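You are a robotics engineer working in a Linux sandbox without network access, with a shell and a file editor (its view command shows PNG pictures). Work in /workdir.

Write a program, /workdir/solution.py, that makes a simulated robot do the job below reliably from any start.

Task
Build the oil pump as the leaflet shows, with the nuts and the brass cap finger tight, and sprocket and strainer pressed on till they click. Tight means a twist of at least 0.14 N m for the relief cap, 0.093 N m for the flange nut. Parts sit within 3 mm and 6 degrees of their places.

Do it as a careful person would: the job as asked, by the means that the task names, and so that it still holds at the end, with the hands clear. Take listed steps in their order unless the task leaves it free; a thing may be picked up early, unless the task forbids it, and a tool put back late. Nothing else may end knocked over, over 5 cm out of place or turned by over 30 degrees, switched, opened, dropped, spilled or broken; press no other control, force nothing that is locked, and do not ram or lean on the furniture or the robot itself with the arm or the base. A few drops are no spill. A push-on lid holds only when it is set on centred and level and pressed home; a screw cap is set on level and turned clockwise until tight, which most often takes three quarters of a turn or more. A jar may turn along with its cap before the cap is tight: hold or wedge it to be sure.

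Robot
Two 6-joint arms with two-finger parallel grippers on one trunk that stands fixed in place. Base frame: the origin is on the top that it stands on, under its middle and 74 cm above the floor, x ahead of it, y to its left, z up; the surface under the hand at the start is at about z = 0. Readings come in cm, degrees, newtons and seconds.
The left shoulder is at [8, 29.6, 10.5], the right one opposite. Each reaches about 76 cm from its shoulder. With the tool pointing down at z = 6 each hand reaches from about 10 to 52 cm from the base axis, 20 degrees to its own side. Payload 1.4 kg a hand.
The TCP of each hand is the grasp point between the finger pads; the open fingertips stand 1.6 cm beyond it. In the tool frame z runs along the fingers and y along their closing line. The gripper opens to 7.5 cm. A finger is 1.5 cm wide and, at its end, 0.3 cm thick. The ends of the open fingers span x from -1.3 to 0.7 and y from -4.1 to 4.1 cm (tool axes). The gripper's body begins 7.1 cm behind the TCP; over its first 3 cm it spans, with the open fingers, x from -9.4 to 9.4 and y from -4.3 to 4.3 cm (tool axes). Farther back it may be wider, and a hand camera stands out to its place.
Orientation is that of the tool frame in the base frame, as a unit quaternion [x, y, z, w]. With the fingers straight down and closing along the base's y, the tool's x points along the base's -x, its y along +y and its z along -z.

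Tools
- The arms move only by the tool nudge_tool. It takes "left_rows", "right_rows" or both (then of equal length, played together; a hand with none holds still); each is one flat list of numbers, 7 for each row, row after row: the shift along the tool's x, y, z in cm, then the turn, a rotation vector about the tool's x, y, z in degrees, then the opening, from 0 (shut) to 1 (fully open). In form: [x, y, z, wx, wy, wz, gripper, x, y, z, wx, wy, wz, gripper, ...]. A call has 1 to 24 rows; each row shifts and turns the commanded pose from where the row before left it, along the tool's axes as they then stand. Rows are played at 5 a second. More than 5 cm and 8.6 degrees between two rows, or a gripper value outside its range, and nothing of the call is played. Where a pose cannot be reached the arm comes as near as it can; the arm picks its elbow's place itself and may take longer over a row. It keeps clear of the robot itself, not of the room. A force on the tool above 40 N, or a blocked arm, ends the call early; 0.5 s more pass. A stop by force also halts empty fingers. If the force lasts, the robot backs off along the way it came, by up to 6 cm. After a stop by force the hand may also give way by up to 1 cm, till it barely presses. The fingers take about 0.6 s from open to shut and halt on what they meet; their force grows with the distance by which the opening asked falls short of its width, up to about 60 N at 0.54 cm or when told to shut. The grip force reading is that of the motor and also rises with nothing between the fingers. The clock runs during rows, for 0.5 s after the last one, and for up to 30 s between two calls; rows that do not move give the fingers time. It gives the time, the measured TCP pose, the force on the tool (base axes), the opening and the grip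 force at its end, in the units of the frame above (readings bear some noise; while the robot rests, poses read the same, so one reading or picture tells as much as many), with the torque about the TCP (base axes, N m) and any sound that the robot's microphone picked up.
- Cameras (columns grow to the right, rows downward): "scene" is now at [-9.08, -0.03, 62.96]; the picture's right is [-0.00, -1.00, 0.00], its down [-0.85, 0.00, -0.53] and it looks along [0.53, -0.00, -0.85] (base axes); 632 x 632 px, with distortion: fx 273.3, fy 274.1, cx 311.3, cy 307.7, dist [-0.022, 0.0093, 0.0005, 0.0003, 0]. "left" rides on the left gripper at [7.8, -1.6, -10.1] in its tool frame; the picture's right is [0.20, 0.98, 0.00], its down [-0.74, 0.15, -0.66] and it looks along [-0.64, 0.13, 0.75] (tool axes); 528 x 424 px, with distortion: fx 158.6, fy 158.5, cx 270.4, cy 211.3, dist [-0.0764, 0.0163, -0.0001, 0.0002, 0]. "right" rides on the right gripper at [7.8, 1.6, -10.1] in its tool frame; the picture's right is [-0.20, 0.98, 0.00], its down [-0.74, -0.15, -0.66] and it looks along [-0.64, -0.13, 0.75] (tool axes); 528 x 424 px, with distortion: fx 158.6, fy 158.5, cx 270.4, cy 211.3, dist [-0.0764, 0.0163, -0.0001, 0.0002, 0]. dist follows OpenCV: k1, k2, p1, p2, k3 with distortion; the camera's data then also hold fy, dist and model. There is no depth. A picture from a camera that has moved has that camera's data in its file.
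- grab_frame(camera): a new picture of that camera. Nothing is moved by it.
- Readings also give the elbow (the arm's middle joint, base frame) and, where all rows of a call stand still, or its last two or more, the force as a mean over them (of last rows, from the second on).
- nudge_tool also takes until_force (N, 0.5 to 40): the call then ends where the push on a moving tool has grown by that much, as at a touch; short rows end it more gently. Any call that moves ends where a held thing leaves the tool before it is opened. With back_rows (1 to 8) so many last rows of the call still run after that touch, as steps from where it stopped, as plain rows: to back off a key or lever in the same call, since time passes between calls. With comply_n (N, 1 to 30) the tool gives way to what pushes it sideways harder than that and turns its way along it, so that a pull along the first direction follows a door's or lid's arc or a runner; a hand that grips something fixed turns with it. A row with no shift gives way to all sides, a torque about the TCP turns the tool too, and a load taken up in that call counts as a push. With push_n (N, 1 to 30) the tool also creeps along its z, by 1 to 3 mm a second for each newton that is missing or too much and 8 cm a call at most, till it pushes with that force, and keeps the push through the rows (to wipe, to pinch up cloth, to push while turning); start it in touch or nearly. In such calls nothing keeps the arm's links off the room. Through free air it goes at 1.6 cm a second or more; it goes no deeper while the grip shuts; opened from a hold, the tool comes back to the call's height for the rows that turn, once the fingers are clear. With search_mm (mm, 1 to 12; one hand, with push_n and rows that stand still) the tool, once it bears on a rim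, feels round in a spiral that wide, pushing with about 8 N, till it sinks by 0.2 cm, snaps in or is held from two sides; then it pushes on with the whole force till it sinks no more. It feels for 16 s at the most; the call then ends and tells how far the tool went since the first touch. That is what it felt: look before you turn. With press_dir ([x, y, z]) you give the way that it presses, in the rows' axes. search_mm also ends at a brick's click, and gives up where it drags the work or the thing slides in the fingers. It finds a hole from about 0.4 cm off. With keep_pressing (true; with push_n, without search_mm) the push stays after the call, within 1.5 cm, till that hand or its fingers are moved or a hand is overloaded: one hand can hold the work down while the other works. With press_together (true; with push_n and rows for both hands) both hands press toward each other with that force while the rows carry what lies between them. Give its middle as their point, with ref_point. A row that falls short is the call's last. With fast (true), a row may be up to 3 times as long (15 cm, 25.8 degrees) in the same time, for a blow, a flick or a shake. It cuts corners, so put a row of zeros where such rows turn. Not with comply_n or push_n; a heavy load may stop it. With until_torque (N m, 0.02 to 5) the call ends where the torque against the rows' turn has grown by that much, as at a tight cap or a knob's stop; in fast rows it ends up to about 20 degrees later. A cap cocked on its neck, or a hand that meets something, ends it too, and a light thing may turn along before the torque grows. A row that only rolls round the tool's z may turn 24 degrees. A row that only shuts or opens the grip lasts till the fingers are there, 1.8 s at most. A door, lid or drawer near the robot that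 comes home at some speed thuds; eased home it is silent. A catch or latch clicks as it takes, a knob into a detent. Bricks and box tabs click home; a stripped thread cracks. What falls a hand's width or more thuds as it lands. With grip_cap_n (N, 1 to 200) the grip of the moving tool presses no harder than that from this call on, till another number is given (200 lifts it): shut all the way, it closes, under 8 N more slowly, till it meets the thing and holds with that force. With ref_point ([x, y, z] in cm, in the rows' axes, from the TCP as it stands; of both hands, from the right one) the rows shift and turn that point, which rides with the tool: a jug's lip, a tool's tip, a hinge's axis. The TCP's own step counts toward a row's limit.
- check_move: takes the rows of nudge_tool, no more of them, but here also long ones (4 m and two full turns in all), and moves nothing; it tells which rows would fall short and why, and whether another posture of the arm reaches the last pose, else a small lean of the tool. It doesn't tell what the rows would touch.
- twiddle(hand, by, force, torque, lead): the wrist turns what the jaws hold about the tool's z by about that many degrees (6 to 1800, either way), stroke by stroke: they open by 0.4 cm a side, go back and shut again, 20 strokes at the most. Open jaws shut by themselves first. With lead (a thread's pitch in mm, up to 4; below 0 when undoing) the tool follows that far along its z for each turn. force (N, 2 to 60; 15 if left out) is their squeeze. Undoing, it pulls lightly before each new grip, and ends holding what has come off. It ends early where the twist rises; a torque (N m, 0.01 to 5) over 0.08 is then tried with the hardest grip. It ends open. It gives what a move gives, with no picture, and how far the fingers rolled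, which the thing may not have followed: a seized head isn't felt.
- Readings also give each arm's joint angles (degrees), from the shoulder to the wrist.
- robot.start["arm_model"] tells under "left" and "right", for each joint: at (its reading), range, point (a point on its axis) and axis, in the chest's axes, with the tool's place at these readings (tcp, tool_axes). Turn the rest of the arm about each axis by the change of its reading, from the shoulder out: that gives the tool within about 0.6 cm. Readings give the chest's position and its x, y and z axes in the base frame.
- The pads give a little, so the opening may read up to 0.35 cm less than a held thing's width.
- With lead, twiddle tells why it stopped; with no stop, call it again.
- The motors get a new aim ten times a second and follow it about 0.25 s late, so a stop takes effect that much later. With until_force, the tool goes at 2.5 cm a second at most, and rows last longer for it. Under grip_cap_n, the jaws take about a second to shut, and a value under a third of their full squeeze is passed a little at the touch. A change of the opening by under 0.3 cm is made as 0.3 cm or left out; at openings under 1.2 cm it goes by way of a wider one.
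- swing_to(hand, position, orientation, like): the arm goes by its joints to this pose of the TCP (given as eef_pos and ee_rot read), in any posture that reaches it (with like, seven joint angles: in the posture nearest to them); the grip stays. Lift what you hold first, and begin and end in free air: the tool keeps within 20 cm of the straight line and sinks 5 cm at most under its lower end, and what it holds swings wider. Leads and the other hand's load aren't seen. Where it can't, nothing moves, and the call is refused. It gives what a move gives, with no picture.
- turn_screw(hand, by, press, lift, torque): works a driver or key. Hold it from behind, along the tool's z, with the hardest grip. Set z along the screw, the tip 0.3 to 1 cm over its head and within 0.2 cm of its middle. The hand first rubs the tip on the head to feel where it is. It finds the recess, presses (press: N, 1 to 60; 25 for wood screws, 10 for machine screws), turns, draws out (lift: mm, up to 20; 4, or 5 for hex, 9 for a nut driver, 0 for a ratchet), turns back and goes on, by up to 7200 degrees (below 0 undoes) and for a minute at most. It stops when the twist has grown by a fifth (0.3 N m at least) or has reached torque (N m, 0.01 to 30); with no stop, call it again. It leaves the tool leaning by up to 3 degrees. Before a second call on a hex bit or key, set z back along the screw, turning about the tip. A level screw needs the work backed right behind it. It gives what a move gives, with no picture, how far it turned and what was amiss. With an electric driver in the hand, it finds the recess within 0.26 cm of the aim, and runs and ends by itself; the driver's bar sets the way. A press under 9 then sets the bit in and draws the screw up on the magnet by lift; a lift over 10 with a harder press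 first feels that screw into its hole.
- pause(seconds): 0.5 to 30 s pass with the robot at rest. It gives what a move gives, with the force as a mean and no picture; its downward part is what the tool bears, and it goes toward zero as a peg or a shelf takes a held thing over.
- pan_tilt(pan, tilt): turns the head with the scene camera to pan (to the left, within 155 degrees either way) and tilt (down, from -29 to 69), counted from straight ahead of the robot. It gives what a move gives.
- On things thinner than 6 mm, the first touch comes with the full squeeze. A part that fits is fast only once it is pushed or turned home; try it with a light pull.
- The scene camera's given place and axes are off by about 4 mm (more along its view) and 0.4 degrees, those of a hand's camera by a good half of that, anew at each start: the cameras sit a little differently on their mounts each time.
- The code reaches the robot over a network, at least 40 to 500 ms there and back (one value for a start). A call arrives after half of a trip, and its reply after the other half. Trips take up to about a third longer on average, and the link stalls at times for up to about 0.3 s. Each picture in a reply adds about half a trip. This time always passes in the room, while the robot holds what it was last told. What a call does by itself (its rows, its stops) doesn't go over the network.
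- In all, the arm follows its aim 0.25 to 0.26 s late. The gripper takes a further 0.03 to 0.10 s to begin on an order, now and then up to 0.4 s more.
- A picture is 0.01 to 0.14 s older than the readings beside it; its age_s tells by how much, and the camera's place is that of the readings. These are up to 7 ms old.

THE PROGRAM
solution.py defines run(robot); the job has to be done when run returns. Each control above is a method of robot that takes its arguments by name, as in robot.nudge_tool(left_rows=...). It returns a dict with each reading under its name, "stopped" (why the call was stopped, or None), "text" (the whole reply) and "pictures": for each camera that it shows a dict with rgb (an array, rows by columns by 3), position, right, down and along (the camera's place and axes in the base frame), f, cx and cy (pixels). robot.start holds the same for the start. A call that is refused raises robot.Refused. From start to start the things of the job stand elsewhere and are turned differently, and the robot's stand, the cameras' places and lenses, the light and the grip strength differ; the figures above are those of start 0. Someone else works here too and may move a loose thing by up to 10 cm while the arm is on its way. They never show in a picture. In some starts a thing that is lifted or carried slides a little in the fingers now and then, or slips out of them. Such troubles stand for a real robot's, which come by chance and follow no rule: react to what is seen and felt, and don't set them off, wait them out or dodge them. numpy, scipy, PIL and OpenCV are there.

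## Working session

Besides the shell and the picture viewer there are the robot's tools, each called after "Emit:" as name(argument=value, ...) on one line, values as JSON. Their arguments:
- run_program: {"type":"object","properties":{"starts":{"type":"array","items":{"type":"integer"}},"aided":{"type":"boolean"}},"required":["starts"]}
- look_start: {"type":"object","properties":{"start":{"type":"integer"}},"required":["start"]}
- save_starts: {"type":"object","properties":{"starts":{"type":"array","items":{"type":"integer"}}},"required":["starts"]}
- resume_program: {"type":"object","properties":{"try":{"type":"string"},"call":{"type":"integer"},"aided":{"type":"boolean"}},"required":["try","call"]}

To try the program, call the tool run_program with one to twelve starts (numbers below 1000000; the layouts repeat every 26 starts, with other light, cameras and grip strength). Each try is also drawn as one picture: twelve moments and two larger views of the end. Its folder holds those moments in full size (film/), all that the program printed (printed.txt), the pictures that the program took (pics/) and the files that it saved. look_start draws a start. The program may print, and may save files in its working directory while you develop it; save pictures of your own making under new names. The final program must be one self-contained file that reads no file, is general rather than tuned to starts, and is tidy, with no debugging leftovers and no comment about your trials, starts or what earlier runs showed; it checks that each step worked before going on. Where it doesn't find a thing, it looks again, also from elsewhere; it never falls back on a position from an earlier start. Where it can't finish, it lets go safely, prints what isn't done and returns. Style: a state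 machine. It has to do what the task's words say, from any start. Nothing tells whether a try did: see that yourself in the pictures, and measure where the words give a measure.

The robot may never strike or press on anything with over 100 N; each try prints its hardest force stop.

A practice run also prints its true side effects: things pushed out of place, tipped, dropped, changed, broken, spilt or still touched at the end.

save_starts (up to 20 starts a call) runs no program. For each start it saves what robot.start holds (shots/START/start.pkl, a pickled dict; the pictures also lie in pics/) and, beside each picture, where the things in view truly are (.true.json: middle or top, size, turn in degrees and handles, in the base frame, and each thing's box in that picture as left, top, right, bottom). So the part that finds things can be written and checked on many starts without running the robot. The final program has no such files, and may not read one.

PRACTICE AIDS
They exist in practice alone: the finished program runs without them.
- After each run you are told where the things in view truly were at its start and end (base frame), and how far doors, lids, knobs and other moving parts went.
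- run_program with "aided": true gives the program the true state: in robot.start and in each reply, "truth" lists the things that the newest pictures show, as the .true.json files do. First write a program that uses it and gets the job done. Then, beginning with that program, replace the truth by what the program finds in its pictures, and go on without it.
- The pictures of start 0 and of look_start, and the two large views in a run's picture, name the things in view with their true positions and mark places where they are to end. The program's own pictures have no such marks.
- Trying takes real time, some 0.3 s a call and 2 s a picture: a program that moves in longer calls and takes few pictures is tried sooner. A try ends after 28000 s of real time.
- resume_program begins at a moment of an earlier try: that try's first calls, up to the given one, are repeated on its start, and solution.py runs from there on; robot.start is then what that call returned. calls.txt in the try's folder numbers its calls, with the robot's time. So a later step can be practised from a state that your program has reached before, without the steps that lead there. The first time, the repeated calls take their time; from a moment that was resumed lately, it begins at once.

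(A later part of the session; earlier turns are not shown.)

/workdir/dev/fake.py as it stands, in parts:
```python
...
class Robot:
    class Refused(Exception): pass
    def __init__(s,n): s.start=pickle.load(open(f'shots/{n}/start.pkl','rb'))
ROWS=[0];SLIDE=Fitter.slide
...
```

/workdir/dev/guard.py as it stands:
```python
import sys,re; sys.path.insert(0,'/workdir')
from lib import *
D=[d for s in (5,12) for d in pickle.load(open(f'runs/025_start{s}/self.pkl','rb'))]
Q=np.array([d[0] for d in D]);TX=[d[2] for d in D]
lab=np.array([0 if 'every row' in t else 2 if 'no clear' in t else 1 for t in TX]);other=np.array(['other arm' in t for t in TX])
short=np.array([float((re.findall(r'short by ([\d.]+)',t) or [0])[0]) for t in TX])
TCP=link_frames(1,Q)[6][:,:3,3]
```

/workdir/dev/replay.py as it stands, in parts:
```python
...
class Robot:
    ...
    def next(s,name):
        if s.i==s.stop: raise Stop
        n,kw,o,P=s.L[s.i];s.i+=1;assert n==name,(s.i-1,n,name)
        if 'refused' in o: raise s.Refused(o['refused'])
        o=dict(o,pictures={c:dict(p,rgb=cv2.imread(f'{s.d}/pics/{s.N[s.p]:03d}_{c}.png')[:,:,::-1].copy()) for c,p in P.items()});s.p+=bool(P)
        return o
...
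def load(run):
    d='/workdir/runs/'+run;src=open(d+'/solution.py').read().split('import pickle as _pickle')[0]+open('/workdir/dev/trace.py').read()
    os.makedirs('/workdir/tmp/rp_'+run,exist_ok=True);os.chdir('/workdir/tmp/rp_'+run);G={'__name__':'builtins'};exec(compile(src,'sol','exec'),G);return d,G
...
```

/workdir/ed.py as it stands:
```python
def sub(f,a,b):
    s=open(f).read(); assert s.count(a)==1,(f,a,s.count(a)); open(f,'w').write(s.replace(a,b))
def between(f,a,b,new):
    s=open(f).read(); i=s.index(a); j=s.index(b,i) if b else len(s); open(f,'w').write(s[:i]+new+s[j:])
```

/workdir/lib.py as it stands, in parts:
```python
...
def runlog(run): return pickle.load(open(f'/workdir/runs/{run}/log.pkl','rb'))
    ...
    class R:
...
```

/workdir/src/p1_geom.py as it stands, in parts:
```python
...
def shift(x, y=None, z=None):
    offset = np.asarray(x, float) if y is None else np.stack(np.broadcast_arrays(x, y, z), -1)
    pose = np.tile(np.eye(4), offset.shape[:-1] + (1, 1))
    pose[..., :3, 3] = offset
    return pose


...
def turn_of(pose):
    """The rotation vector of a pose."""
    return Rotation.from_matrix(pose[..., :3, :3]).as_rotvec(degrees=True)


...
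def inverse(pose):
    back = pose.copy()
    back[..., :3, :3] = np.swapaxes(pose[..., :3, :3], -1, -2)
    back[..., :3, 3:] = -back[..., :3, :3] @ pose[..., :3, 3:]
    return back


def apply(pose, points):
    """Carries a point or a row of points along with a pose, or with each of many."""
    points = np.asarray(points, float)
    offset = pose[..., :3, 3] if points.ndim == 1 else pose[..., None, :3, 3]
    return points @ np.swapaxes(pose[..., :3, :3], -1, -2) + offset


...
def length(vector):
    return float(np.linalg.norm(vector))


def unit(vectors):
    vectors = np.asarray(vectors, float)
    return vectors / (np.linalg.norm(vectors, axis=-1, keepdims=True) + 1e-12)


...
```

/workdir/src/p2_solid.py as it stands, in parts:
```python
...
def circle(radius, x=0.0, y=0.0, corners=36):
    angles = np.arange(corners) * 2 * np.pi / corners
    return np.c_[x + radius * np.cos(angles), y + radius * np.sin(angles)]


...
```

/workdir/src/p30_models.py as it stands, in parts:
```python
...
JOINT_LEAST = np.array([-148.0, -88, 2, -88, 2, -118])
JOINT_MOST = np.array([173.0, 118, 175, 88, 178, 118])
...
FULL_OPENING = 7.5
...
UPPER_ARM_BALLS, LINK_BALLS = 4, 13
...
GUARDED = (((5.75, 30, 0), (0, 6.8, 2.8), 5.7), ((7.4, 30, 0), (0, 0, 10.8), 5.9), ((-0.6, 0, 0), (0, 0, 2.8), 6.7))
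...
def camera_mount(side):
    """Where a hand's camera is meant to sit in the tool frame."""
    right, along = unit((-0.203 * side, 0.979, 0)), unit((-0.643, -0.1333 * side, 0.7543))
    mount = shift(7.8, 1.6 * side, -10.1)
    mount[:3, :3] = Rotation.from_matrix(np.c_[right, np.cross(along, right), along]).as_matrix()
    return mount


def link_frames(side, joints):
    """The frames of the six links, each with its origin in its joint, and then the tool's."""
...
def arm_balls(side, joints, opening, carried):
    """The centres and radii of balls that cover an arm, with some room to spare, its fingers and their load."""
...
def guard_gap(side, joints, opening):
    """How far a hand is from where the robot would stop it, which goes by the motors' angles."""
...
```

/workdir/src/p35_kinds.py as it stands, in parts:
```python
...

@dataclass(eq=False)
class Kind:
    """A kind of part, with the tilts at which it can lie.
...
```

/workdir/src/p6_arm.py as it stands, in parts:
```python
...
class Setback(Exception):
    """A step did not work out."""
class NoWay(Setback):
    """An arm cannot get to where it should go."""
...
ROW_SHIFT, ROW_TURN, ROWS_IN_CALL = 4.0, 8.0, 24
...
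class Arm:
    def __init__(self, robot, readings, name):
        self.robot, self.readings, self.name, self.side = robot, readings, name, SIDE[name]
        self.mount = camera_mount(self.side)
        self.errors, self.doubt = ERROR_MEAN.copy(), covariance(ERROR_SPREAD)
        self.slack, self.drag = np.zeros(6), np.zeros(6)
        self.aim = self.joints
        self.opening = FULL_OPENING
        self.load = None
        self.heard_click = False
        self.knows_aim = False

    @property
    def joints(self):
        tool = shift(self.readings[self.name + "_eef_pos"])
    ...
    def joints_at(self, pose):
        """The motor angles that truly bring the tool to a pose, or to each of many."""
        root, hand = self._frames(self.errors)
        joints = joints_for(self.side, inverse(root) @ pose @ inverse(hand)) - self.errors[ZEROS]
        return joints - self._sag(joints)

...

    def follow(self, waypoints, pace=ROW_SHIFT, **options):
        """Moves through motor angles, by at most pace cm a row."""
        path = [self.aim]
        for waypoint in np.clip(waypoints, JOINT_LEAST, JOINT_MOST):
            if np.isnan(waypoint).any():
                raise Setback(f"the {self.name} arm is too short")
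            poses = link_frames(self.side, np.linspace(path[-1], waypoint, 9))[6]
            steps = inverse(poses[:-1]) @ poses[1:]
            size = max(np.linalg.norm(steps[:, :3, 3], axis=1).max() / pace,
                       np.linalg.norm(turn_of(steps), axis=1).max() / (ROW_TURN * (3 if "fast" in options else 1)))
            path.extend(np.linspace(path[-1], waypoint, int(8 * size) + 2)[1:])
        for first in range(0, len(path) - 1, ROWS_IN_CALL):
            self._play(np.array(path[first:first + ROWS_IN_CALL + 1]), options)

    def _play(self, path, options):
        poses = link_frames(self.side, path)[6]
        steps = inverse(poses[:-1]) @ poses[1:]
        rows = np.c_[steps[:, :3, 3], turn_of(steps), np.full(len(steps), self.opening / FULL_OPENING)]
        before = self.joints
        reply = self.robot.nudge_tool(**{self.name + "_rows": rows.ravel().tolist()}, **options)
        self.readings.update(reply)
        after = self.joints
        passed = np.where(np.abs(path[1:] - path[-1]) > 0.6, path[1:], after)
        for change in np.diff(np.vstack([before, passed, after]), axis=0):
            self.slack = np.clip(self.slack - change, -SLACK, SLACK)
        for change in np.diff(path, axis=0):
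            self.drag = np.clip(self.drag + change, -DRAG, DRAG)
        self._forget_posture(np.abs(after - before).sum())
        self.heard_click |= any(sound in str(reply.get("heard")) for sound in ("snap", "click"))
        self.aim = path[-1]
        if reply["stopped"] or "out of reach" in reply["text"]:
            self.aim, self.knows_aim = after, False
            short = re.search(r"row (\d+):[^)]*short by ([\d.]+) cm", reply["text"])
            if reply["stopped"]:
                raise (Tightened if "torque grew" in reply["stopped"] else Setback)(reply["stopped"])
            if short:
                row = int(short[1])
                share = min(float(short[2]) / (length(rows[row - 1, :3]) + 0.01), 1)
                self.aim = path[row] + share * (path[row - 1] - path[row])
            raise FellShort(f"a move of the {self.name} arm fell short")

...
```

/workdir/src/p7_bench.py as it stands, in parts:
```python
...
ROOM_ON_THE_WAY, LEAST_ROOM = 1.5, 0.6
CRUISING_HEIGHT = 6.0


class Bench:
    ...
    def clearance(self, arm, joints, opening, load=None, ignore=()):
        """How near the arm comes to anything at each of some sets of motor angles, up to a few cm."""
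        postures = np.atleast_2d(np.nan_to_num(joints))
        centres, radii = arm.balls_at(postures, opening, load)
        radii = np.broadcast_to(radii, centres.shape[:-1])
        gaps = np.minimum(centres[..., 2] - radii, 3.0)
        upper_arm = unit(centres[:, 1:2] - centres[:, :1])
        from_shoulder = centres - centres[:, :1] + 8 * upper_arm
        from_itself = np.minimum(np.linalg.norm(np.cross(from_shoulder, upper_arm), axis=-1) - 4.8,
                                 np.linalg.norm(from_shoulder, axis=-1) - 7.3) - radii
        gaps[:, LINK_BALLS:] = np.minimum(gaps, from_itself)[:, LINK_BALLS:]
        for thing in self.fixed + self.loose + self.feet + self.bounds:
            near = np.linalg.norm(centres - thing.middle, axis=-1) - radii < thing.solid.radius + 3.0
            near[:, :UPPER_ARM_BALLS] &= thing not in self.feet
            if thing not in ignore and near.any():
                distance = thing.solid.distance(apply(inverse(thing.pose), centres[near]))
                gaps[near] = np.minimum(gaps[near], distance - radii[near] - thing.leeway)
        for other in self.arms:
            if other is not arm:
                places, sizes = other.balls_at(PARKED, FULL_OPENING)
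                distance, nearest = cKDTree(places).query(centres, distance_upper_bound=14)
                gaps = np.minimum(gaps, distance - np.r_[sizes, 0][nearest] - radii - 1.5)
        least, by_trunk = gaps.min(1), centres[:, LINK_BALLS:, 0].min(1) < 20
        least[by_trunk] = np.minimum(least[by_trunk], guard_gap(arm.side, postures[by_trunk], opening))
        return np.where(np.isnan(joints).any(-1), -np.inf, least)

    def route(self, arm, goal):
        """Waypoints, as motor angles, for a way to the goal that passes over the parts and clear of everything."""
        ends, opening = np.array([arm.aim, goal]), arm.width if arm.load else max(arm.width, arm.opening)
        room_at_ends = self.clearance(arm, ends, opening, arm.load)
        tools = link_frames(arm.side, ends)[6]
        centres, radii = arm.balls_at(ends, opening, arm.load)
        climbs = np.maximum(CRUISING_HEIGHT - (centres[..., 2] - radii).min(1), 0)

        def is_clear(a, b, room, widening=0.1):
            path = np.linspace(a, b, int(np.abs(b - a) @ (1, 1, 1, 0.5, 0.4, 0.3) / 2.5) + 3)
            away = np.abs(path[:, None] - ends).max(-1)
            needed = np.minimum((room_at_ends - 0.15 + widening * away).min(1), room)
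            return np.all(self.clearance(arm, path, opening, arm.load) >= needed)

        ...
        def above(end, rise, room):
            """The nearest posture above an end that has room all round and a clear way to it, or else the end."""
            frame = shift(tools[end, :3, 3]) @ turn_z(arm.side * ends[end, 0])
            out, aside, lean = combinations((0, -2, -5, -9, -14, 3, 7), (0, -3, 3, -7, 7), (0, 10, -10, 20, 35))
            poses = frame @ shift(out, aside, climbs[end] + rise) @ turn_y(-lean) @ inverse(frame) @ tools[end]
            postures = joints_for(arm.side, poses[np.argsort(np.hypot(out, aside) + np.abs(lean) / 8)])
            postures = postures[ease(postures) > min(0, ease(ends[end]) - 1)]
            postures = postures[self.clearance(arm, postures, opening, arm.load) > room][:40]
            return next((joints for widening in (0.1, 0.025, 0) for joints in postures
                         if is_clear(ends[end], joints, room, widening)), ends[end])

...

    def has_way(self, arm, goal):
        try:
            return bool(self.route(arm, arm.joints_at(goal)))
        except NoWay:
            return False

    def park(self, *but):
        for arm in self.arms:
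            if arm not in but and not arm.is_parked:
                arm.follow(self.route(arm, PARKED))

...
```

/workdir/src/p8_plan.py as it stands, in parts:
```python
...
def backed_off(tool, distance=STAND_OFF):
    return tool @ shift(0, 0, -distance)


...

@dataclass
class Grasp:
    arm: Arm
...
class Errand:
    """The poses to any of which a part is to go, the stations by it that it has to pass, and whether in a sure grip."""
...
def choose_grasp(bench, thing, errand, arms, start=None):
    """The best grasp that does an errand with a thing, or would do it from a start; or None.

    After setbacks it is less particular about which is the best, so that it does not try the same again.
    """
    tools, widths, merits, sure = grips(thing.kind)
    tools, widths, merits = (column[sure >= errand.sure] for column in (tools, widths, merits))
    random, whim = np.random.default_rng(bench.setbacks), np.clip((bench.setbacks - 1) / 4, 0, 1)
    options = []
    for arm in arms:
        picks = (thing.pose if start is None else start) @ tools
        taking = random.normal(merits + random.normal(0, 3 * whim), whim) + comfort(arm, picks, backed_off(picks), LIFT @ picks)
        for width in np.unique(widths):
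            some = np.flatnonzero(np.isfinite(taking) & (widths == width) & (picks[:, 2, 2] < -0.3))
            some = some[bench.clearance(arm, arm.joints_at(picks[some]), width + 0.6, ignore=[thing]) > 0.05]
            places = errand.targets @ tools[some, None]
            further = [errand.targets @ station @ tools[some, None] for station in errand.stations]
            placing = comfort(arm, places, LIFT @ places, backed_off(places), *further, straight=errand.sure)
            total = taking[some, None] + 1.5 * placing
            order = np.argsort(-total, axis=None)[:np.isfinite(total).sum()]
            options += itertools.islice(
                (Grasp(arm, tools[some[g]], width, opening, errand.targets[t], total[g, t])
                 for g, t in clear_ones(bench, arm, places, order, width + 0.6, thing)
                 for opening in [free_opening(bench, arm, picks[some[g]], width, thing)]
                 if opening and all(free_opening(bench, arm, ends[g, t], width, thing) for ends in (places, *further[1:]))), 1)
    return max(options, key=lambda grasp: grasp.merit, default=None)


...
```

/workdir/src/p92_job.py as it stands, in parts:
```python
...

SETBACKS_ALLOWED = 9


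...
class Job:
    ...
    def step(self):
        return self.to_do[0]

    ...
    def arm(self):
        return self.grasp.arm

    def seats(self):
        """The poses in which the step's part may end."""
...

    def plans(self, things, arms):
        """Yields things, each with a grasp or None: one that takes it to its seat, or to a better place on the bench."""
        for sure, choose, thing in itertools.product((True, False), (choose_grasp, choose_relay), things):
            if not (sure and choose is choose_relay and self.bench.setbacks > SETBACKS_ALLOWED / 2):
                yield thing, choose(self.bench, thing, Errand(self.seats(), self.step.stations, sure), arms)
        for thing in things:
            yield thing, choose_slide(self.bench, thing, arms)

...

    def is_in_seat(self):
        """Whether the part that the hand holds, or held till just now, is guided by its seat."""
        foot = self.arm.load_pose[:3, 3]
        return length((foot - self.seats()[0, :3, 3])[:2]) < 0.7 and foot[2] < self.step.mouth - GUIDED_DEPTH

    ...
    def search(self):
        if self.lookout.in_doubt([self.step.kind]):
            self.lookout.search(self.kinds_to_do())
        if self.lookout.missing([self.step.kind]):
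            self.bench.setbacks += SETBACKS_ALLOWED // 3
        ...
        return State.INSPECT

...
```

```bash
cd /workdir && cat dev/guardfit.py | head -70; python3 - <<'E'
from lib import *
for q in ([119.4,-25.3,136.9,66.3,89.8,-56.8],[79.5,-22.1,134.2,69,83.4,52.1],[84,-18.1,131.8,69,84.7,38.7],[123,-14,142,57,95,-44],[119,-22,146,56,90,-57],[81,-17,145,57,83,53]):
    q=np.array(q,float)
    c,r=arm_balls(1,q,2.4,np.zeros((0,4)))
    c2=c.copy();c2[:,1]=abs(c2[:,1])
    G=np.array([np.linalg.norm(np.maximum(np.abs(c2 - m) - h, 0), axis=-1) - d for m,h,d in GUARDED])-.6*r
    G[:,:LINK_BALLS]=99
    i,j=np.unravel_index(G.argmin(),G.shape)
    T=link_frames(1,q)[6]
    print(q,G.min().round(2),i,c[j].round(1),apply(inverse(T),c[j]).round(1),'tcp',T[:3,3].round(1),'x',T[:3,0].round(2),'cam',apply(T,camera_mount(1)[:3,3]).round(1))
E
```

```text
exec(open('dev/guard.py').read())
k=lab!=1;Qk=Q[k];y=lab[k]==2;oth=other[k]
C,R=arm_balls(1,Qk,2.5,np.zeros((0,4)));C=C.astype(np.float32)
nh=len(hand_balls(1,2.5))
G=np.r_[[0]*4,[1]*6,[2]*3,[3]*12,[4]*12,[5]*3,[6],[7]*5,[8],[9]*len(finger_balls(2.5))]
GN='upper fore wrist slides housing neck motor bracket camera fingers'.split()
assert len(G)==len(R)
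def box(P,c,h):
    d=np.abs(P-np.float32(c))-np.float32(h);return np.linalg.norm(np.maximum(d,0),axis=-1)+np.minimum(d.max(-1),0)
def cyl(P,c,r,z):
    a=np.hypot(P[...,0]-c[0],P[...,1]-c[1])-r;b=P[...,2]-z
    return np.hypot(np.maximum(a,0),np.maximum(b,0))+np.minimum(np.maximum(a,b),0)
pl,sz=arm_balls(-1,PARKED,7.5,np.zeros((0,4)))
DO=np.full(C.shape[:2],99.,np.float32);WO=np.zeros(C.shape[:2],int)
for j,(p,s) in enumerate(zip(pl,sz)):
    d=np.linalg.norm(C-np.float32(p),axis=-1)-s;WO[d<DO]=G[min(j,len(G)-1)];DO=np.minimum(DO,d)
ua=unit(C[:,1:2]-C[:,:1]);fs=C-C[:,:1]+8*ua
DS=np.linalg.norm(np.cross(fs,ua),axis=-1);DS[:,:13]=99;DB=np.linalg.norm(fs,axis=-1);DB[:,:13]=99
A=C.copy();A[...,1]=np.abs(A[...,1])
P0=dict(px=6,phx=4,phy=10.5,ph=1.5,br=6,bh=12,bx=6,fx=5,fy=5,fh=3,pr=3,mo=1.5,ms=4.8,mb=7.3,m=1,sx=8,sr=5,**{g:0 for g in GN[1:-1]})
def gaps(p):
    r=R+np.array([p.get(g,0) for g in GN])[G]
    o=[box(A,(p['px'],30,0),(p['phx'],p['phy'],p['ph']))-p['m'],cyl(A,(p['bx'],30),p['br'],p['bh'])-p['m'],box(C,(0,0,0),(p['fx'],p['fy'],p['fh']))-p['m'],cyl(C,(0,0),p['pr'],70)-p['m'],DO-p['mo'],DS-p['ms'],DB-p['mb'],np.linalg.norm(C-np.float32((p['sx'],30,10.5)),axis=-1)-p['sr']-p['m']]
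    return np.array([(x-r)[:,4:] for x in o])
ON='plate base polefoot pole other upper shoulder oshoulder'.split()
[119.4 -25.3 136.9  66.3  89.8 -56.8] 1.54 0 [  2.4 -17.2   5.4] [0.3 1.4 1.4] tcp [  2.2 -15.9   6.8] x [ 1.   -0.07 -0.02] cam [ 10.1 -18.3  16.7]
[ 79.5 -22.1 134.2  69.   83.4  52.1] 1.97 0 [  3.4 -16.7   6.4] [ 0.3 -1.4  1.4] tcp [  3.3 -15.4   7.8] x [-0.88 -0.46  0.1 ] cam [ -3.2 -17.6  18.8]
[ 84.  -18.1 131.8  69.   84.7  38.7] 1.78 0 [  3.8 -16.8   6.3] [ 0.3 -1.4  1.4] tcp [  3.2 -15.5   7.7] x [-0.7  -0.71  0.09] cam [ -2.4 -19.6  18.6]
[123. -14. 142.  57.  95. -44.] 0.38 0 [  2.7 -17.8   1.6] [0.5 1.4 0.8] tcp [  2.5 -16.3   2.4] x [ 0.97 -0.22  0.12] cam [  8.5 -19.3  13.4]
[119. -22. 146.  56.  90. -57.] -0.12 0 [  2.9 -18.2   3.8] [ 0.3  1.7 -1.6] tcp [  2.7 -16.5   2.2] x [ 1.   -0.07  0.  ] cam [ 10.4 -18.7  12.3]
[ 81. -17. 145.  57.  83.  53.] -0.35 0 [  3.8 -18.3   4.9] [ 0.1 -2.  -2.7] tcp [  2.5 -16.7   2.2] x [-0.88 -0.46  0.15] cam [ -3.7 -18.2  13.4]
```

```bash
cd /workdir && python3 - <<'E'
from lib import *
L=runlog('026_start81')
for i in (497,515,560):
    n,k,o,p=L[i]; R=np.reshape(k['right_rows'],(-1,7)); print(len(R), R[-4:].round(2)); print(o['text'][:400])
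for q in ([119.4,-25.3,136.9,66.3,89.8,-56.8],[79.5,-22.1,134.2,69,83.4,52.1],[84,-18.1,131.8,69,84.7,38.7],[123,-14,142,57,95,-44],[119,-22,146,56,90,-57],[81,-17,145,57,83,53]):
    q=np.array(q,float)
    c,r=arm_balls(1,q,2.4,np.zeros((0,4)))
    ua=unit(c[1]-c[0]);fs=c-c[0]+8*ua
    a=(np.linalg.norm(np.cross(fs,ua),axis=-1)-4.8-r)[LINK_BALLS:];b=(np.linalg.norm(fs,axis=-1)-7.3-r)[LINK_BALLS:]
    print(q,a.min().round(1),b.min().round(1),'elbow',c[3].round(1),c[4].round(1),'wrist',c[10].round(1))
E
ls runs/025_start5; cat dev/self*.py 2>/dev/null | head -60; ls dev
```

```text
11 [[-1.21  0.51  0.99 -0.69  2.49 -7.12  0.32]
 [ 1.54  0.35  2.87 -2.6   2.15 -0.05  0.32]
 [ 1.62  0.62  2.86 -2.82  1.8   0.01  0.32]
 [ 1.65  0.92  2.83 -3.    1.43  0.07  0.32]]
t: 752.1
left_eef_pos: [32.64, 29.8, 33.95]
left_ee_rot: [0.004, 0.843, -0.004, 0.537]
left_contact_force: [0.4, -0.5, 0.9]
left_ft_torque: [0.0, 0.0, 0.05]
left_grip_width: 2.9
left_gripper_force: 0.1
left_joint angles: [0.1, -34.5, 0.0, 99.4, 50.0, 89.5, -0.1]
left_elbow: [-6.91, 30.01, 32.3]
right_eef_pos: [2.19, -15.91, 6.8]
right_ee_rot: [0.999, -0.032, -0.011, -0.014]
right_contact_force: [-
22 [[-0.4  -0.17  3.57  3.91  3.06  0.58  0.25]
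 [-0.14 -0.5   3.56  3.91  3.06  0.58  0.25]
 [ 0.12 -0.82  3.51  3.91  3.06  0.58  0.25]
 [ 0.39 -1.15  3.42  3.91  3.06  0.58  0.25]]
t: 792.4
left_eef_pos: [32.64, 29.8, 33.95]
left_ee_rot: [0.004, 0.843, -0.004, 0.537]
left_contact_force: [-0.1, -0.5, 0.9]
left_ft_torque: [-0.01, -0.02, 0.02]
left_grip_width: 2.9
left_gripper_force: 0.0
left_joint angles: [0.1, -34.5, 0.0, 99.4, 50.0, 89.5, -0.1]
left_elbow: [-6.91, 30.01, 32.3]
right_eef_pos: [3.26, -15.39, 7.84]
right_ee_rot: [-0.236, 0.97, 0.015, -0.057]
right_contact_force
20 [[-0.36 -0.15  3.58  3.11  3.89  0.48  0.35]
 [-0.03 -0.41  3.57  3.11  3.89  0.48  0.35]
 [ 0.3  -0.67  3.53  3.11  3.89  0.48  0.35]
 [ 0.63 -0.93  3.44  3.11  3.89  0.48  0.35]]
t: 888.4
left_eef_pos: [32.64, 29.79, 33.95]
left_ee_rot: [0.004, 0.843, -0.004, 0.537]
left_contact_force: [0.2, -1.3, -0.3]
left_ft_torque: [-0.02, 0.02, 0.04]
left_grip_width: 2.9
left_gripper_force: 0.1
left_joint angles: [0.1, -34.5, 0.0, 99.4, 50.0, 89.5, -0.1]
left_elbow: [-6.91, 30.01, 32.3]
right_eef_pos: [3.22, -15.52, 7.73]
right_ee_rot: [-0.384, 0.922, 0.001, -0.052]
right_contact_forc
[119.4 -25.3 136.9  66.3  89.8 -56.8] 3.3 1.3 elbow [ 10.6 -38.1  34.4] [  9.5 -36.2  39.9] wrist [ -1.8 -16.1  23.5]
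[ 79.5 -22.1 134.2  69.   83.4  52.1] 4.5 2.0 elbow [  4.6 -37.8  35. ] [  5.  -35.6  40.5] wrist [  9.1 -13.4  23.9]
[ 84.  -18.1 131.8  69.   84.7  38.7] 4.8 2.7 elbow [  5.4 -36.2  35.6] [  5.6 -33.8  41.1] wrist [  7.9 -11.8  23.8]
[123. -14. 142.  57.  95. -44.] 3.0 0.7 elbow [  8.4 -33.7  36.1] [  6.4 -30.6  40.8] wrist [ -3.8 -14.9  18.4]
[119. -22. 146.  56.  90. -57.] 1.6 0.0 elbow [  9.8 -36.9  35. ] [  8.2 -34.   40. ] wrist [ -1.6 -16.2  18.9]
[ 81. -17. 145.  57.  83.  53.] 2.1 0.2 elbow [  5.1 -35.6  35.7] [  5.7 -32.   40.5] wrist [  8.6 -13.6  18. ]
calls.txt
film
film.png
pics
printed.txt
self.pkl
solution.py
import sys; sys.path.insert(0,'/workdir')
from lib import *
def gaps(side,q):
    c,r=arm_balls(side,q,7.5,np.zeros((0,4)));F=link_frames(side,q)
    cam=apply(F[6],camera_mount(side)[:3,3]);loc=apply(inverse(F[0]),cam);up=apply(inverse(F[1]),cam)
    return loc.round(1),up.round(1),(ARM_FOOT.distance(c[13:]-arm_root(side)*(1,1,0))-r[13:]).min().round(1)
ok=[]
for d in sorted(glob.glob('runs/01[5-8]*')):
    L=pickle.load(open(d+'/log.pkl','rb'))
    for i,(name,kw,o,P) in enumerate(L):
        if name!='nudge_tool': continue
        h='left' if 'left_rows' in kw else 'right';q=np.delete(o[h+'_joint angles'],2)
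        if "robot's" in o['text'] or 'other arm' in o['text']: print(h,q,*gaps(SIDE[h],q))
        else: ok.append((length(gaps(SIDE[h],q)[0]),h,q))
for l,h,q in sorted(ok,key=lambda e:e[0])[:40:5]: print('ok',round(l,1),h,q,*gaps(SIDE[h],q))
ba.py
ba2.py
c1.py
c2.py
c3.py
cal1.py
cal2.py
cal3.py
cal4.py
cal5.py
cal6.py
cal7.py
cal8.py
d1.py
d2.py
d3.py
d4.py
d5.py
d6.py
d7.py
ends.py
err.py
ev.py
fake.py
fing.py
guard.py
guardfit.py
idf.py
ih.py
ih2.py
ih3.py
lag.py
leans.py
odd.py
only.py
parts.py
rec.py
replay.py
selfc.py
trace.py
tw.py
x1.py
x2.py
x3.py
x4.py
x5.py
x_cal.py
x_self.py
x_self2.py
xb.py
```

```bash
cd /workdir && W=260 ./tr 026_start91 300 345 | head -30; grep -m1 ' body ' runs/026_start91/trace.txt;  grep -m1 ' body ' runs/026_start81/trace.txt; python3 - <<'E'
import pickle,re,collections
D=[d for s in (5,12) for d in pickle.load(open(f'runs/025_start{s}/self.pkl','rb'))]
C=collections.Counter(re.sub(r'-?[\d.]+','N',d[2]) for d in D)
for t,n in C.most_common(14): print(n,t[:420])
print(collections.Counter(r for d in D for r in re.findall(r'row \d+: ([^;]*);',d[2])))
E
cat dev/x_self2.py | head -40
```

```text
300 inhand [.63,.65,.65] 2.32 [.03,-.01,-.03,0,-.21,-.08]
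300 height 4.77 4.79 (T,[29,41,5.9],-90,0)
300 == LET_GO cover
303 == CHECK cover
304 seated [.7,.71,.7,.71] (337,4.74,[0,-.05,-.08,.18,-.17,-.12]) (T,[29,41,5.9],-90,0)
309 inspect [17,29] right [(nut,[17.3,28.81,.53],0,.66)]
309 !!  there is no nut to be gripped where it was seen []
316 inspect [17,29] right [(nut,[17.24,29.03,.53],0,.62)]
316 !!  there is no nut to be gripped where it was seen []
323 inspect [17,29] right [(nut,[17.11,28.91,.54],0,.61)]
323 !!  there is no nut to be gripped where it was seen []
330 inspect [17,29] right [(nut,[17.23,29.04,.53],0,.63)]
330 !!  there is no nut to be gripped where it was seen []
340 inspect [25,14] right [(nut,[25.25,13.51,.53],0,.61)]
344 inspect [24,6] right [(nut,[23.72,5.38,.53],0,.63)]
[37 56]   body [28.28, 39.5] -90.11 [[-1.1, 0.3, 0.1, 0.9, -1.7, 1.4, -1.2, -0.9, -0.3, -0.1, -0.7], [0.5, -0.2, 0.5, 1.7, 1.2, 0.6, 0.1, -0.4, -0.4, 0.0, -0.8]]
[37 49]   body [33.97, 0.35] -90.33 [[-0.2, 0.0, -0.0, 0.3, 0.0, 0.5, -0.1, 0.5, -0.3, -0.0, -0.8], [-0.4, 0.2, 0.2, 1.7, -0.7, 0.3, 0.6, 0.3, -0.4, -0.0, -0.7]]
8165 every row is in reach
1069 right hand would fall short: row N (row N: the arm would meet the robot's body; short by N cm and N degrees; no clear posture reaches the last pose from here)
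945 right hand would fall short: row N (row N: the arm would meet the robot's body; short by N cm and N degrees; no clear posture reaches the last pose from here; it does with the tool turned by [N, N, N] degrees about the base axes)
520 right hand would fall short: row N (row N: the arm would meet the robot's body; short by N cm and N degrees; another posture of the arm reaches the last pose)
274 right hand would fall short: row N (row N: the arm would meet the other arm; short by N cm and N degrees; no clear posture reaches the last pose from here; it does with the tool turned by [N, N, N] degrees about the base axes)
156 right hand would fall short: row N (row N: the arm would meet the other arm; short by N cm and N degrees; no clear posture reaches the last pose from here)
12 right hand would fall short: row N (row N: the arm would meet the other arm; short by N cm and N degrees; another posture of the arm reaches the last pose)
4 right hand would fall short: row N (row N: joint N at its end (N is at the shoulder); short by N cm and N degrees; another posture of the arm reaches the last pose)
1 right hand would fall short: row N (row N: joint N at its end (N is at the shoulder); short by N cm and N degrees; no clear posture reaches the last pose from here; it does with the tool turned by [N, N, N] degrees about the base axes)
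1 right hand would fall short: row N (row N: joint N, N at its end (N is at the shoulder); short by N cm and N degrees; another posture of the arm reaches the last pose)
Counter({"the arm would meet the robot's body": 2534, 'the arm would meet the other arm': 442, 'joint 6 at its end (1 is at the shoulder)': 4, 'joint 4, 6 at its end (1 is at the shoulder)': 1, 'joint 4 at its end (1 is at the shoulder)': 1})
import pickle,time
def run(robot):
    rd=dict(robot.start);arms=[Arm(robot,rd,n) for n in SIDE];a=arms[0];b=Bench(arms);seed=int(abs(rd['left_eef_pos'][1])*1000);rng=np.random.default_rng(seed);out=[]
    for x in arms: x.follow([np.r_[x.aim[0],DRAWN_IN[1:]],PARKED])
    for box,q0,w in ((((-8,-26,1.3),(22,6,9)),[70,-10,110,60,90,0],2.5),(((-2,6,1.3),(28,40,9)),[60,10,85,60,90,0],2.5)):
        a.opening=w;a.follow([np.array(q0,float)]);a.renew_aim();T0=link_frames(a.side,a.aim)[6];t0=time.time()
        while time.time()-t0<330:
            n=400;P=rng.uniform(*box,(n,3));P[:,2]=1.3+(P[:,2]-1.3)**2/7.7
            T=shift(P)@turn_z(np.degrees(np.arctan2(P[:,1]+30,P[:,0]-6)))@turn_y(-rng.uniform(-35,60,n))@turn_x(rng.normal(0,20,n))@POINTING_DOWN@turn_z(rng.uniform(-118,118,n))
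            q=joints_for(1,T);q=q[ease(q)>2];c,r=arm_balls(1,q,w,np.zeros((0,4)));q=q[(c[...,2]-r).min(1)>-.4]
            lifted=link_frames(1,q)[6];c,r=arm_balls(1,q,w,np.zeros((0,4)))
            g=np.min([(t.solid.distance(apply(inverse(t.pose),c[:,4:].reshape(-1,3))).reshape(len(q),-1)-r[4:]).min(1) for t in b.feet+b.fixed+b.bounds],0)
            for x in q[(g>-1.5)&(g<4.5)][:40]:
                S=inverse(T0)@link_frames(a.side,x)[6]
                try: o=robot.check_move(right_rows=[*S[:3,3],*turn_of(S),w/7.5])
                except robot.Refused as e: print(e);continue
                out.append((x,w,o['text']))
    pickle.dump(out,open('self.pkl','wb'));print(len(out))
```

```bash
cd /workdir && cp -r src bak/src_1420 && python3 - <<'E'
from ed import *
f='src/p6_arm.py'
between(f,'    def follow(self','        before = self.joints\n','''    def _path(self, waypoints, pace=ROW_SHIFT, swing=ROW_TURN):
        """The motor angles, from the aim on, that lead through waypoints by at most pace cm and swing degrees a row."""
        path = [self.aim]
        for waypoint in np.clip(waypoints, JOINT_LEAST, JOINT_MOST):
            if np.isnan(waypoint).any():
                raise Setback(f"the {self.name} arm is too short")
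            steps = self._rows(np.linspace(path[-1], waypoint, 9))
            size = max(np.linalg.norm(steps[:, :3], axis=1).max() / pace, np.linalg.norm(steps[:, 3:6], axis=1).max() / swing)
            path.extend(np.linspace(path[-1], waypoint, int(8 * size) + 2)[1:])
        return np.array(path)

    def _rows(self, path):
        poses = link_frames(self.side, path)[6]
        steps = inverse(poses[:-1]) @ poses[1:]
        return np.c_[steps[:, :3, 3], turn_of(steps), np.full(len(steps), self.opening / FULL_OPENING)]

    def _bar(self, path, text):
        """Notes the posture of a path, if any, that the robot bars to keep clear of itself. Gives its row and shortfall."""
        short = re.search(r"row (\\d+):[^)]*short by ([\\d.]+) cm", text)
        if short:
            self.barred.append(path[int(short[1])])
        return short and (int(short[1]), float(short[2]))

    def is_allowed(self, waypoints, further=()):
        """Whether the robot would let the arm go through waypoints, and then to further postures nearby."""
        path = self._path(waypoints)
        path = np.vstack([path[np.unique(np.linspace(0, len(path) - 1, ROWS_IN_CALL - len(further)).round().astype(int))], *further])
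        with contextlib.suppress(self.robot.Refused):
            return not self._bar(path, self.robot.check_move(**{self.name + "_rows": self._rows(path).ravel().tolist()})["text"])
        return True

    def follow(self, waypoints, pace=ROW_SHIFT, **options):
        """Moves through motor angles, by at most pace cm a row."""
        path = self._path(waypoints, pace, ROW_TURN * (3 if "fast" in options else 1))
        for first in range(0, len(path) - 1, ROWS_IN_CALL):
            self._play(path[first:first + ROWS_IN_CALL + 1], options)

    def _play(self, path, options):
        rows = self._rows(path)
''')
sub(f,'''        rows = self._rows(path)
        before = self.joints
''','''        rows, before = self._rows(path), self.joints
''')
between(f,'            short = re.search(r"row (\\d+):[^)]*short by ([\\d.]+) cm", reply','                self.aim = path[row]','''            if reply["stopped"]:
                raise (Tightened if "torque grew" in reply["stopped"] else Setback)(reply["stopped"])
            short = self._bar(path, reply["text"])
            if short:
                row, shortfall = short
                share = min(shortfall / (length(rows[row - 1, :3]) + 0.01), 1)
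''')
sub(f,"        self.knows_aim = False\n\n","        self.knows_aim = False\n        self.barred = []\n\n")
f='src/p7_bench.py'
sub(f,'''        least[by_trunk] = np.minimum(least[by_trunk], guard_gap(arm.side, postures[by_trunk], opening))
''','''        daring = 0.6 * min(self.setbacks, 3)
        least[by_trunk] = np.minimum(least[by_trunk], guard_gap(arm.side, postures[by_trunk], opening) + daring)
        for barred in arm.barred:
            least = np.minimum(least, np.linalg.norm((postures - barred) * CM_PER_DEGREE, axis=1) - 1.2)
''')
sub(f,"CRUISING_HEIGHT = 6.0\n","CRUISING_HEIGHT = 6.0\nCM_PER_DEGREE = np.array([0.4, 0.4, 0.4, 0.2, 0.16, 0.12])\n")
sub(f,"int(np.abs(b - a) @ (1, 1, 1, 0.5, 0.4, 0.3) / 2.5) + 3","int(np.abs(b - a) @ CM_PER_DEGREE) + 3")
sub(f,"    def route(self, arm, goal):","    def clear_way(self, arm, goal):")
sub(f,'''            return next((joints for widening in (0.1, 0.025, 0) for joints in postures
                         if is_clear(ends[end], joints, room, widening)), ends[end])''','''            return next((joints for demand in ((room, 0.1), (room, 0.025), (room, 0), (0, 0)) for joints in postures
                         if is_clear(ends[end], joints, *demand)), ends[end])''')
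between(f,"    def has_way(","    def park(",'''    def route(self, arm, goal, further=()):
        """A clear way to the goal that the robot allows too, along with further postures there."""
        for _ in range(5):
            way = self.clear_way(arm, goal)
            if any(not other.is_parked for other in self.arms if other is not arm) or arm.is_allowed(way, further):
                return way
            if min(length((arm.barred[-1] - joints) * CM_PER_DEGREE) for joints in (goal, *further)) < 0.5:
                break
        raise NoWay(f"the robot bars the {arm.name} arm's way")

    def has_way(self, arm, tool):
        """Whether the arm can get to a tool pose, with a little room to correct it."""
        try:
            return bool(self.route(arm, arm.joints_at(backed_off(tool)), arm.joints_at(shift(*circle(0.3, corners=4).T, -0.2) @ tool)))
        except NoWay:
            return False

''')
f='src/p92_job.py'
between(f,"    def plans(","    def is_in_seat(",'''    def planners(self, things):
        """Yields things, each with a way to choose a grasp for some arms: to its seat, or to a better place on the bench."""
        for sure, choose, thing in itertools.product((True, False), (choose_grasp, choose_relay), things):
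            if not (sure and choose is choose_relay and self.bench.setbacks > SETBACKS_ALLOWED / 2):
                yield thing, partial(choose, self.bench, thing, Errand(self.seats(), self.step.stations, sure))
        for thing in things:
            yield thing, partial(choose_slide, self.bench, thing)

    def plan(self, things, arms):
        """The first plan that works out for any of the things that is of the step's kind."""
        things = [thing for thing in things if thing.kind is self.step.kind]
        for thing, choose in self.planners(things):
            for grasp in itertools.islice(iter(partial(choose, arms), None), GRASPS_TRIED):
                if self.bench.has_way(grasp.arm, thing.pose @ grasp.tool):
                    return thing, grasp
                grasp.arm.barred.append(grasp.arm.joints_at(thing.pose @ grasp.tool))
        return None, None

''')
sub(f,"SETBACKS_ALLOWED = 9\n","SETBACKS_ALLOWED, GRASPS_TRIED = 9, 8\n")
sub('src/p8_plan.py',"@dataclass\nclass Grasp","@dataclass(eq=False)\nclass Grasp")
E
grep -n "import" src/p1_geom.py; grep -n "def circle" -A6 src/*.py
```

```text
1:import contextlib
2:import itertools
3:import math
4:import re
5:from collections import Counter
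6:from dataclasses import dataclass, field
7:from enum import Enum, auto
8:from functools import cached_property, lru_cache
10:import cv2
11:import numpy as np
12:from scipy import ndimage
13:from scipy.spatial import ConvexHull, cKDTree
14:from scipy.spatial.transform import Rotation
src/p2_solid.py:5:def circle(radius, x=0.0, y=0.0, corners=36):
src/p2_solid.py-6-    angles = np.arange(corners) * 2 * np.pi / corners
src/p2_solid.py-7-    return np.c_[x + radius * np.cos(angles), y + radius * np.sin(angles)]
src/p2_solid.py-8-
src/p2_solid.py-9-
src/p2_solid.py-10-def rectangle(width, depth, x=0.0, y=0.0):
src/p2_solid.py-11-    return np.array([(-1, -1), (1, -1), (1, 1), (-1, 1)]) * (width / 2, depth / 2) + (x, y)
```

```bash
cd /workdir && python3 - <<'E'
from ed import *
sub('src/p1_geom.py',"cached_property, lru_cache","cached_property, lru_cache, partial")
sub('src/p6_arm.py',"        self.barred = []\n","        self.barred, self.shunned = [], []\n")
sub('src/p7_bench.py',"for barred in arm.barred:","for barred in arm.barred + arm.shunned:")
sub('src/p92_job.py',"grasp.arm.barred.append(","grasp.arm.shunned.append(")
sub('src/p92_job.py',"        for thing, choose in self.planners(things):\n","        for arm in arms:\n            arm.shunned = []\n        for thing, choose in self.planners(things):\n")
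sub('dev/fake.py',"    def __init__(s,n): s.start","    def check_move(s,**k): return {'text':'every row is in reach'}\n    def __init__(s,n): s.start")
E
grep -n "== " runs/026_start78/trace.txt | grep -i "spring\|cap" | head; grep -n "== " runs/026_start89/trace.txt | grep -i "piston\|spring" | head -20;  grep -n "== " runs/026_start93/trace.txt | grep -i "spring" | head -20
```

```text
258:[817 1028] == SEARCH relief spring
259:[817 1028] == INSPECT relief spring
262:[822 1037] == TAKE relief spring
264:[832 1048] == SET_IN relief spring
332:[1009 1189] == LET_GO relief spring
333:[1012 1192] == CHECK relief spring
338:[1020 1204] == SEARCH relief cap
339:[1020 1204] == INSPECT relief cap
342:[1024 1210] == TAKE relief cap
344:[1034 1220] == SET_IN relief cap
196:[615 908] == SEARCH relief piston
201:[629 941] == INSPECT relief piston
205:[633 948] == TAKE relief piston
207:[641 959] == SET_IN relief piston
299:[792 1100] == LET_GO relief piston
300:[795 1105] == CHECK relief piston
352:[914 1343] == SEARCH relief spring
353:[914 1343] == INSPECT relief spring
357:[919 1352] == TAKE relief spring
359:[928 1364] == SET_IN relief spring
365:[952 1386] == LET_GO relief spring
366:[955 1390] == CHECK relief spring
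218:[630 853] == SEARCH relief spring
219:[630 853] == INSPECT relief spring
222:[634 859] == TAKE relief spring
224:[642 869] == SET_IN relief spring
291:[790 986] == RECOVER relief spring
292:[792 989] == SET_DOWN relief spring
295:[802 1001] == SEARCH relief spring
296:[802 1001] == INSPECT relief spring
299:[806 1005] == TAKE relief spring
301:[815 1016] == SET_IN relief spring
307:[833 1033] == LET_GO relief spring
308:[836 1036] == CHECK relief spring
```

```bash
cd /workdir && W=170 ./tr 026_start78 820 1020 'bear ' | head -70; echo; W=170 ./tr 026_start93 632 840 'bear ' | head -64
```

```text
822 inspect [55,1] left [(spring,[55.38,.6,1.29],0,.71)]
822 grasp left lean 30 w 1.2 3 merit 3.35 q [30,55,49,46,90,-1] [47,45,56,49,90,1] to [43,-9.99,4.6]
822 == TAKE spring
832 took [.8,.8,.8,.8,.67] 1.15 slip [-.03,0,.21]
832 == SET_IN spring
834 inhand [.34,.7,.7] 1.15 [.04,.03,-.46,-.09,.7,.04]
841 inhand [.73,.73,.74] 1.15 [0,.01,-.01,-.02,.03,.02]
854 lowered [-.08,.17,.2] -> [.32,-.27,-2.08,-.8,-.9,.17] [1.3,-1.7,6.3,.05]
855 inhand [.46] 1.15 [-.01,-0,-0,.01,.05,-.01]
855 height 4.83 4.73 (T,[43.3,-9.4,6.3],66,3)
858 inhand [.45] 1.15 [0,0,0,-0,.04,0]
858 height 4.83 4.77 (T,[43.2,-9.4,6.3],66,3)
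865 inhand [.72,.74,.74] 1.15 [-.01,.01,-0,-.01,.02,0]
880 lowered [-.06,-.01,.39] -> [.21,-.25,-2.05,-1.69,-1.15,-.07] [2.9,-3,6,-.03]
881 inhand [.46] 1.15 [-.01,0,-.01,-0,.07,0]
881 height 4.85 4.76 (T,[43.1,-9.3,6.3],66,5)
884 inhand [.53] 1.15 [0,0,-0,-0,.06,0]
884 height 4.85 4.82 (T,[43.1,-9.3,6.3],67,6)
891 inhand [.7,.73,.72] 1.15 [-.02,-0,.01,0,-.04,-0]
901 lowered [-.03,-.02,.26] -> [.34,-.29,-2,-1.81,-1.43,.28] [1.3,-1.3,5.5,-.02]
902 inhand [.54] 1.15 [-.01,-0,0,.01,.04,-.01]
902 height 4.87 4.8 (T,[43.2,-9.3,6.3],65,8)
905 inhand [.53] 1.15 [.01,-.01,.01,.01,.04,-.01]
905 height 4.85 4.85 (T,[43.1,-9.3,6.3],65,9)
912 inhand [.75,.75,.75] 1.15 [-.02,0,0,0,-.04,-0]
923 lowered [-.02,-.02,.24] -> [.12,-.08,-2.07,-.69,-.57,.02] [-5,5.4,1.4,.06]
924 inhand [.57] 1.12 [0,-0,0,.01,.06,-.01]
924 height 4.84 4.72 (T,[43.2,-9.3,6.3],66,7)
927 inhand [.51] 1.15 [0,0,-0,-0,.06,0]
927 height 4.85 4.81 (T,[43.1,-9.3,6.3],66,8)
934 inhand [.72,.75,.75] 1.15 [-.03,0,0,0,-.04,0]
942 lowered [-.07,.03,.33] -> [.05,-.07,-.21,-.53,-.54,-.06] [6,-5.6,4.3,-.04]
943 inhand [.73,.77,.77] 1.15 [-.04,-0,.01,0,-.09,-0]
943 height 6.61 6.6 (T,[42.7,-8.9,8.1],65,9)
946 inhand [.73,.76,.76] 1.15 [-.02,0,.01,0,-.06,0]
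946 height 6.58 6.5 (T,[42.6,-8.8,8],65,10)
953 inhand [.68,.69,.69] 1.15 [.02,.01,.01,-.01,.01,.01]
966 lowered [-.06,.06,.24] -> [.08,.01,-1.98,-.38,-.73,.12] [3.6,-3.6,6.2,-.02]
967 inhand [.47] 1.15 [.01,0,0,0,.08,-0]
967 height 4.85 4.81 (T,[43.2,-9.3,6.3],64,8)
970 inhand [.52] 1.15 [0,-0,0,.01,.05,-0]
970 height 4.86 4.82 (T,[43.2,-9.3,6.3],64,8)
977 inhand [.73,.76,.77] 1.15 [-.02,0,0,0,-.03,-0]
987 lowered [-.05,.1,.36] -> [.1,-.1,-.27,-1.18,-1.26,.05] [-2.5,3,1.5,-.03]
988 inhand [.75,.78,.79] 1.15 [-.01,0,.01,-.01,-.03,0]
988 height 6.61 6.53 (T,[43.1,-9,8.1],64,9)
991 inhand [.76,.8,.78] 1.15 [-.01,0,.01,-0,-.02,0]
991 height 6.58 6.51 (T,[42.9,-8.9,8],64,9)
998 inhand [.74,.79,.78] 1.15 [-0,0,.01,0,-.02,-0]
1003 lowered [-.18,.19,.14] -> [-.18,.19,.14,.4,.24,.14] [-.4,1.1,-1.6,-.07]
1004 inhand [.74,.76,.76] 1.15 [0,0,0,-0,.01,0]
1004 height 6.95 6.93 (T,[42.6,-9,8.4],64,7)
1009 inhand [.72] 1.15 [-.02,.01,-.01,-.01,.09,0]
1009 height 4.58 4.54 (T,[40.9,-8.1,6.1],64,2)
1009 == LET_GO spring
1012 == CHECK spring
1013 seated [.26,.24,.26,.24] None (T,[40.6,-8.4,6.1],64,0)
1016 seated [.31,.3,.31,.3] None (T,[40.6,-8.4,6.1],64,0)
1018 seated [.32,.33,.32,.33] None (T,[40.6,-8.4,6.1],64,0)
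1020 seated [.47,.47,.47,.47] (84,4.25,[0,-.04,-.35,.13,-.02,-0]) (T,[40.6,-8.4,6.1],64,0)

634 inspect [50,15] left [(spring,[49.57,15.25,1.29],0,.73)]
634 grasp left lean 7.5 w 1.2 3 merit 5.06 q [19,50,55,68,90,-12] [5,16,97,59,91,-12] to [38.9,27.57,4.6]
634 == TAKE spring
642 took [.72,.72,.72,.72,.73] 1.12 slip [-.08,0,-.3]
642 == SET_IN spring
644 inhand [.68,.7,.72] 1.12 [.05,.01,0,-.03,.14,0]
650 inhand [.71,.71,.71] 1.12 [.02,0,0,-.01,.1,0]
661 lowered [-.04,-.02,.27] -> [.05,.07,-2.07,.17,-.26,.04] [2.9,-.7,9.9,.02]
662 inhand [.45] 1.12 [-.01,0,-0,0,-0,-0]
662 height 4.82 4.73 (T,[38.9,27.9,6.3],121,1)
665 inhand [.42] 1.12 [-.01,0,-.01,0,-.01,-0]
665 height 4.84 4.8 (T,[38.9,27.9,6.3],121,1)
668 inhand [.72,.72,.72] 1.12 [.02,0,0,-0,.1,-0]
676 lowered [-0,-.04,.32] -> [.14,.05,-2.03,-.06,-.7,.33] [4.3,-.2,8.5,.02]
677 inhand [.42] 1.12 [-0,0,-0,0,.01,-0]
677 height 4.84 4.77 (T,[39,27.9,6.3],122,1)
680 inhand [.44] 1.12 [-0,0,-0,-0,.01,0]
680 height 4.84 4.78 (T,[39,27.8,6.3],122,1)
687 inhand [.71,.71,.72] 1.12 [.01,-.01,0,.02,.1,-0]
698 lowered [.03,.03,.33] -> [.17,-.01,-2.04,-.11,-.96,.17] [3.4,-1.1,6.5,0]
699 inhand [.48] 1.12 [-.03,-0,-.01,-0,-.03,0]
699 height 4.85 4.78 (T,[38.9,27.9,6.3],121,2)
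702 inhand [.49] 1.12 [-.01,-0,-0,-0,-0,0]
702 height 4.87 4.81 (T,[38.9,27.8,6.3],121,2)
706 inhand [.73,.73,.73] 1.12 [.03,0,0,-.01,.12,-0]
716 lowered [-.01,-.04,.36] -> [-.07,.02,-2.01,-.1,-1.2,-.37] [.4,-.4,7,-.01]
717 inhand [.5] 1.12 [.01,-0,.01,.01,-.03,-0]
717 height 4.85 4.79 (T,[39,27.8,6.3],122,2)
720 inhand [.48] 1.12 [-0,0,-0,-0,.01,0]
720 height 4.86 4.84 (T,[38.9,27.7,6.3],122,2)
727 inhand [.73,.73,.73] 1.12 [.01,0,0,0,.04,-0]
731 lowered [-.02,.04,.27] -> [.11,.05,-.22,.17,-.72,.15] [3.9,-.7,8.1,-.03]
732 inhand [.73,.73,.73] 1.12 [-0,-.01,0,.03,.01,-0]
732 height 6.67 6.58 (T,[38.7,27.9,8.1],122,2)
735 inhand [.73,.73,.74] 1.12 [-0,-0,-0,.02,.05,-0]
735 height 6.67 6.62 (T,[38.7,27.9,8.1],122,2)
740 inhand [.73,.72,.72] 1.12 [-.03,-0,-.01,.01,.02,-0]
749 lowered [0,.04,.27] -> [-.12,.07,-2.01,.09,-.39,.3] [3,-.8,8.9,.04]
750 inhand [.53] 1.12 [-0,-0,0,.01,.01,-0]
750 height 4.85 4.79 (T,[39.1,27.8,6.3],121,1)
753 inhand [.5] 1.12 [.03,0,.01,0,-0,-0]
753 height 4.87 4.82 (T,[39.1,27.8,6.3],122,2)
757 inhand [.74,.71,.71] 1.12 [-.02,-0,-.01,.01,.03,-0]
766 lowered [-0,.01,.36] -> [.08,-.01,-2.03,-.06,-.58,.07] [2.9,-.3,8.3,-.02]
767 inhand [.44] 1.12 [-.01,0,-.01,-.01,-0,0]
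767 height 4.88 4.78 (T,[39,27.9,6.3],121,2)
770 inhand [.47] 1.12 [-.01,0,-.01,-0,.02,0]
770 height 4.89 4.86 (T,[39,27.9,6.3],121,2)
777 inhand [.7,.72,.7] 1.12 [.01,-0,0,.01,.1,-0]
786 lowered [.02,-.04,.25] -> [.16,-.11,-.18,-.22,-1.34,-.29] [3.2,-.5,7.8,-.01]
787 inhand [.71,.72,.73] 1.12 [.02,-0,0,.01,.03,-0]
787 height 6.68 6.61 (T,[39,27.6,8.1],121,3)
790 inhand [.71,.7,.71] 1.12 [0,0,-.01,0,.04,-0]
790 height 6.69 6.67 (T,[38.9,27.6,8.1],121,3)
790 !!  the spring does not go in [set_in:2069]
792 == SET_DOWN spring
794 inhand [.65,.66,.66] 1.12 [-.05,-0,-.01,0,-.21,-0]
799 lowered [.03,-.03,.3] -> [-.03,-.03,-.04,0,-.26,-.01] [.5,-1.8,5.2,.04]
806 inspect [26,-1] left [(spring,[26.12,-1.11,1.29],0,.71)]
806 grasp left lean 7.5 w 1.2 3 merit 5.24 q [57,27,92,53,91,-5] [6,16,97,59,91,-12] to [38.9,27.57,4.6]
806 == TAKE spring
815 took [.75,.75,.75,.75,.76] 1.12 slip [-0,-0,-.07]
815 == SET_IN spring
817 inhand [.76,.81,.81] 1.12 [.1,.01,.02,-.04,.05,.01]
```

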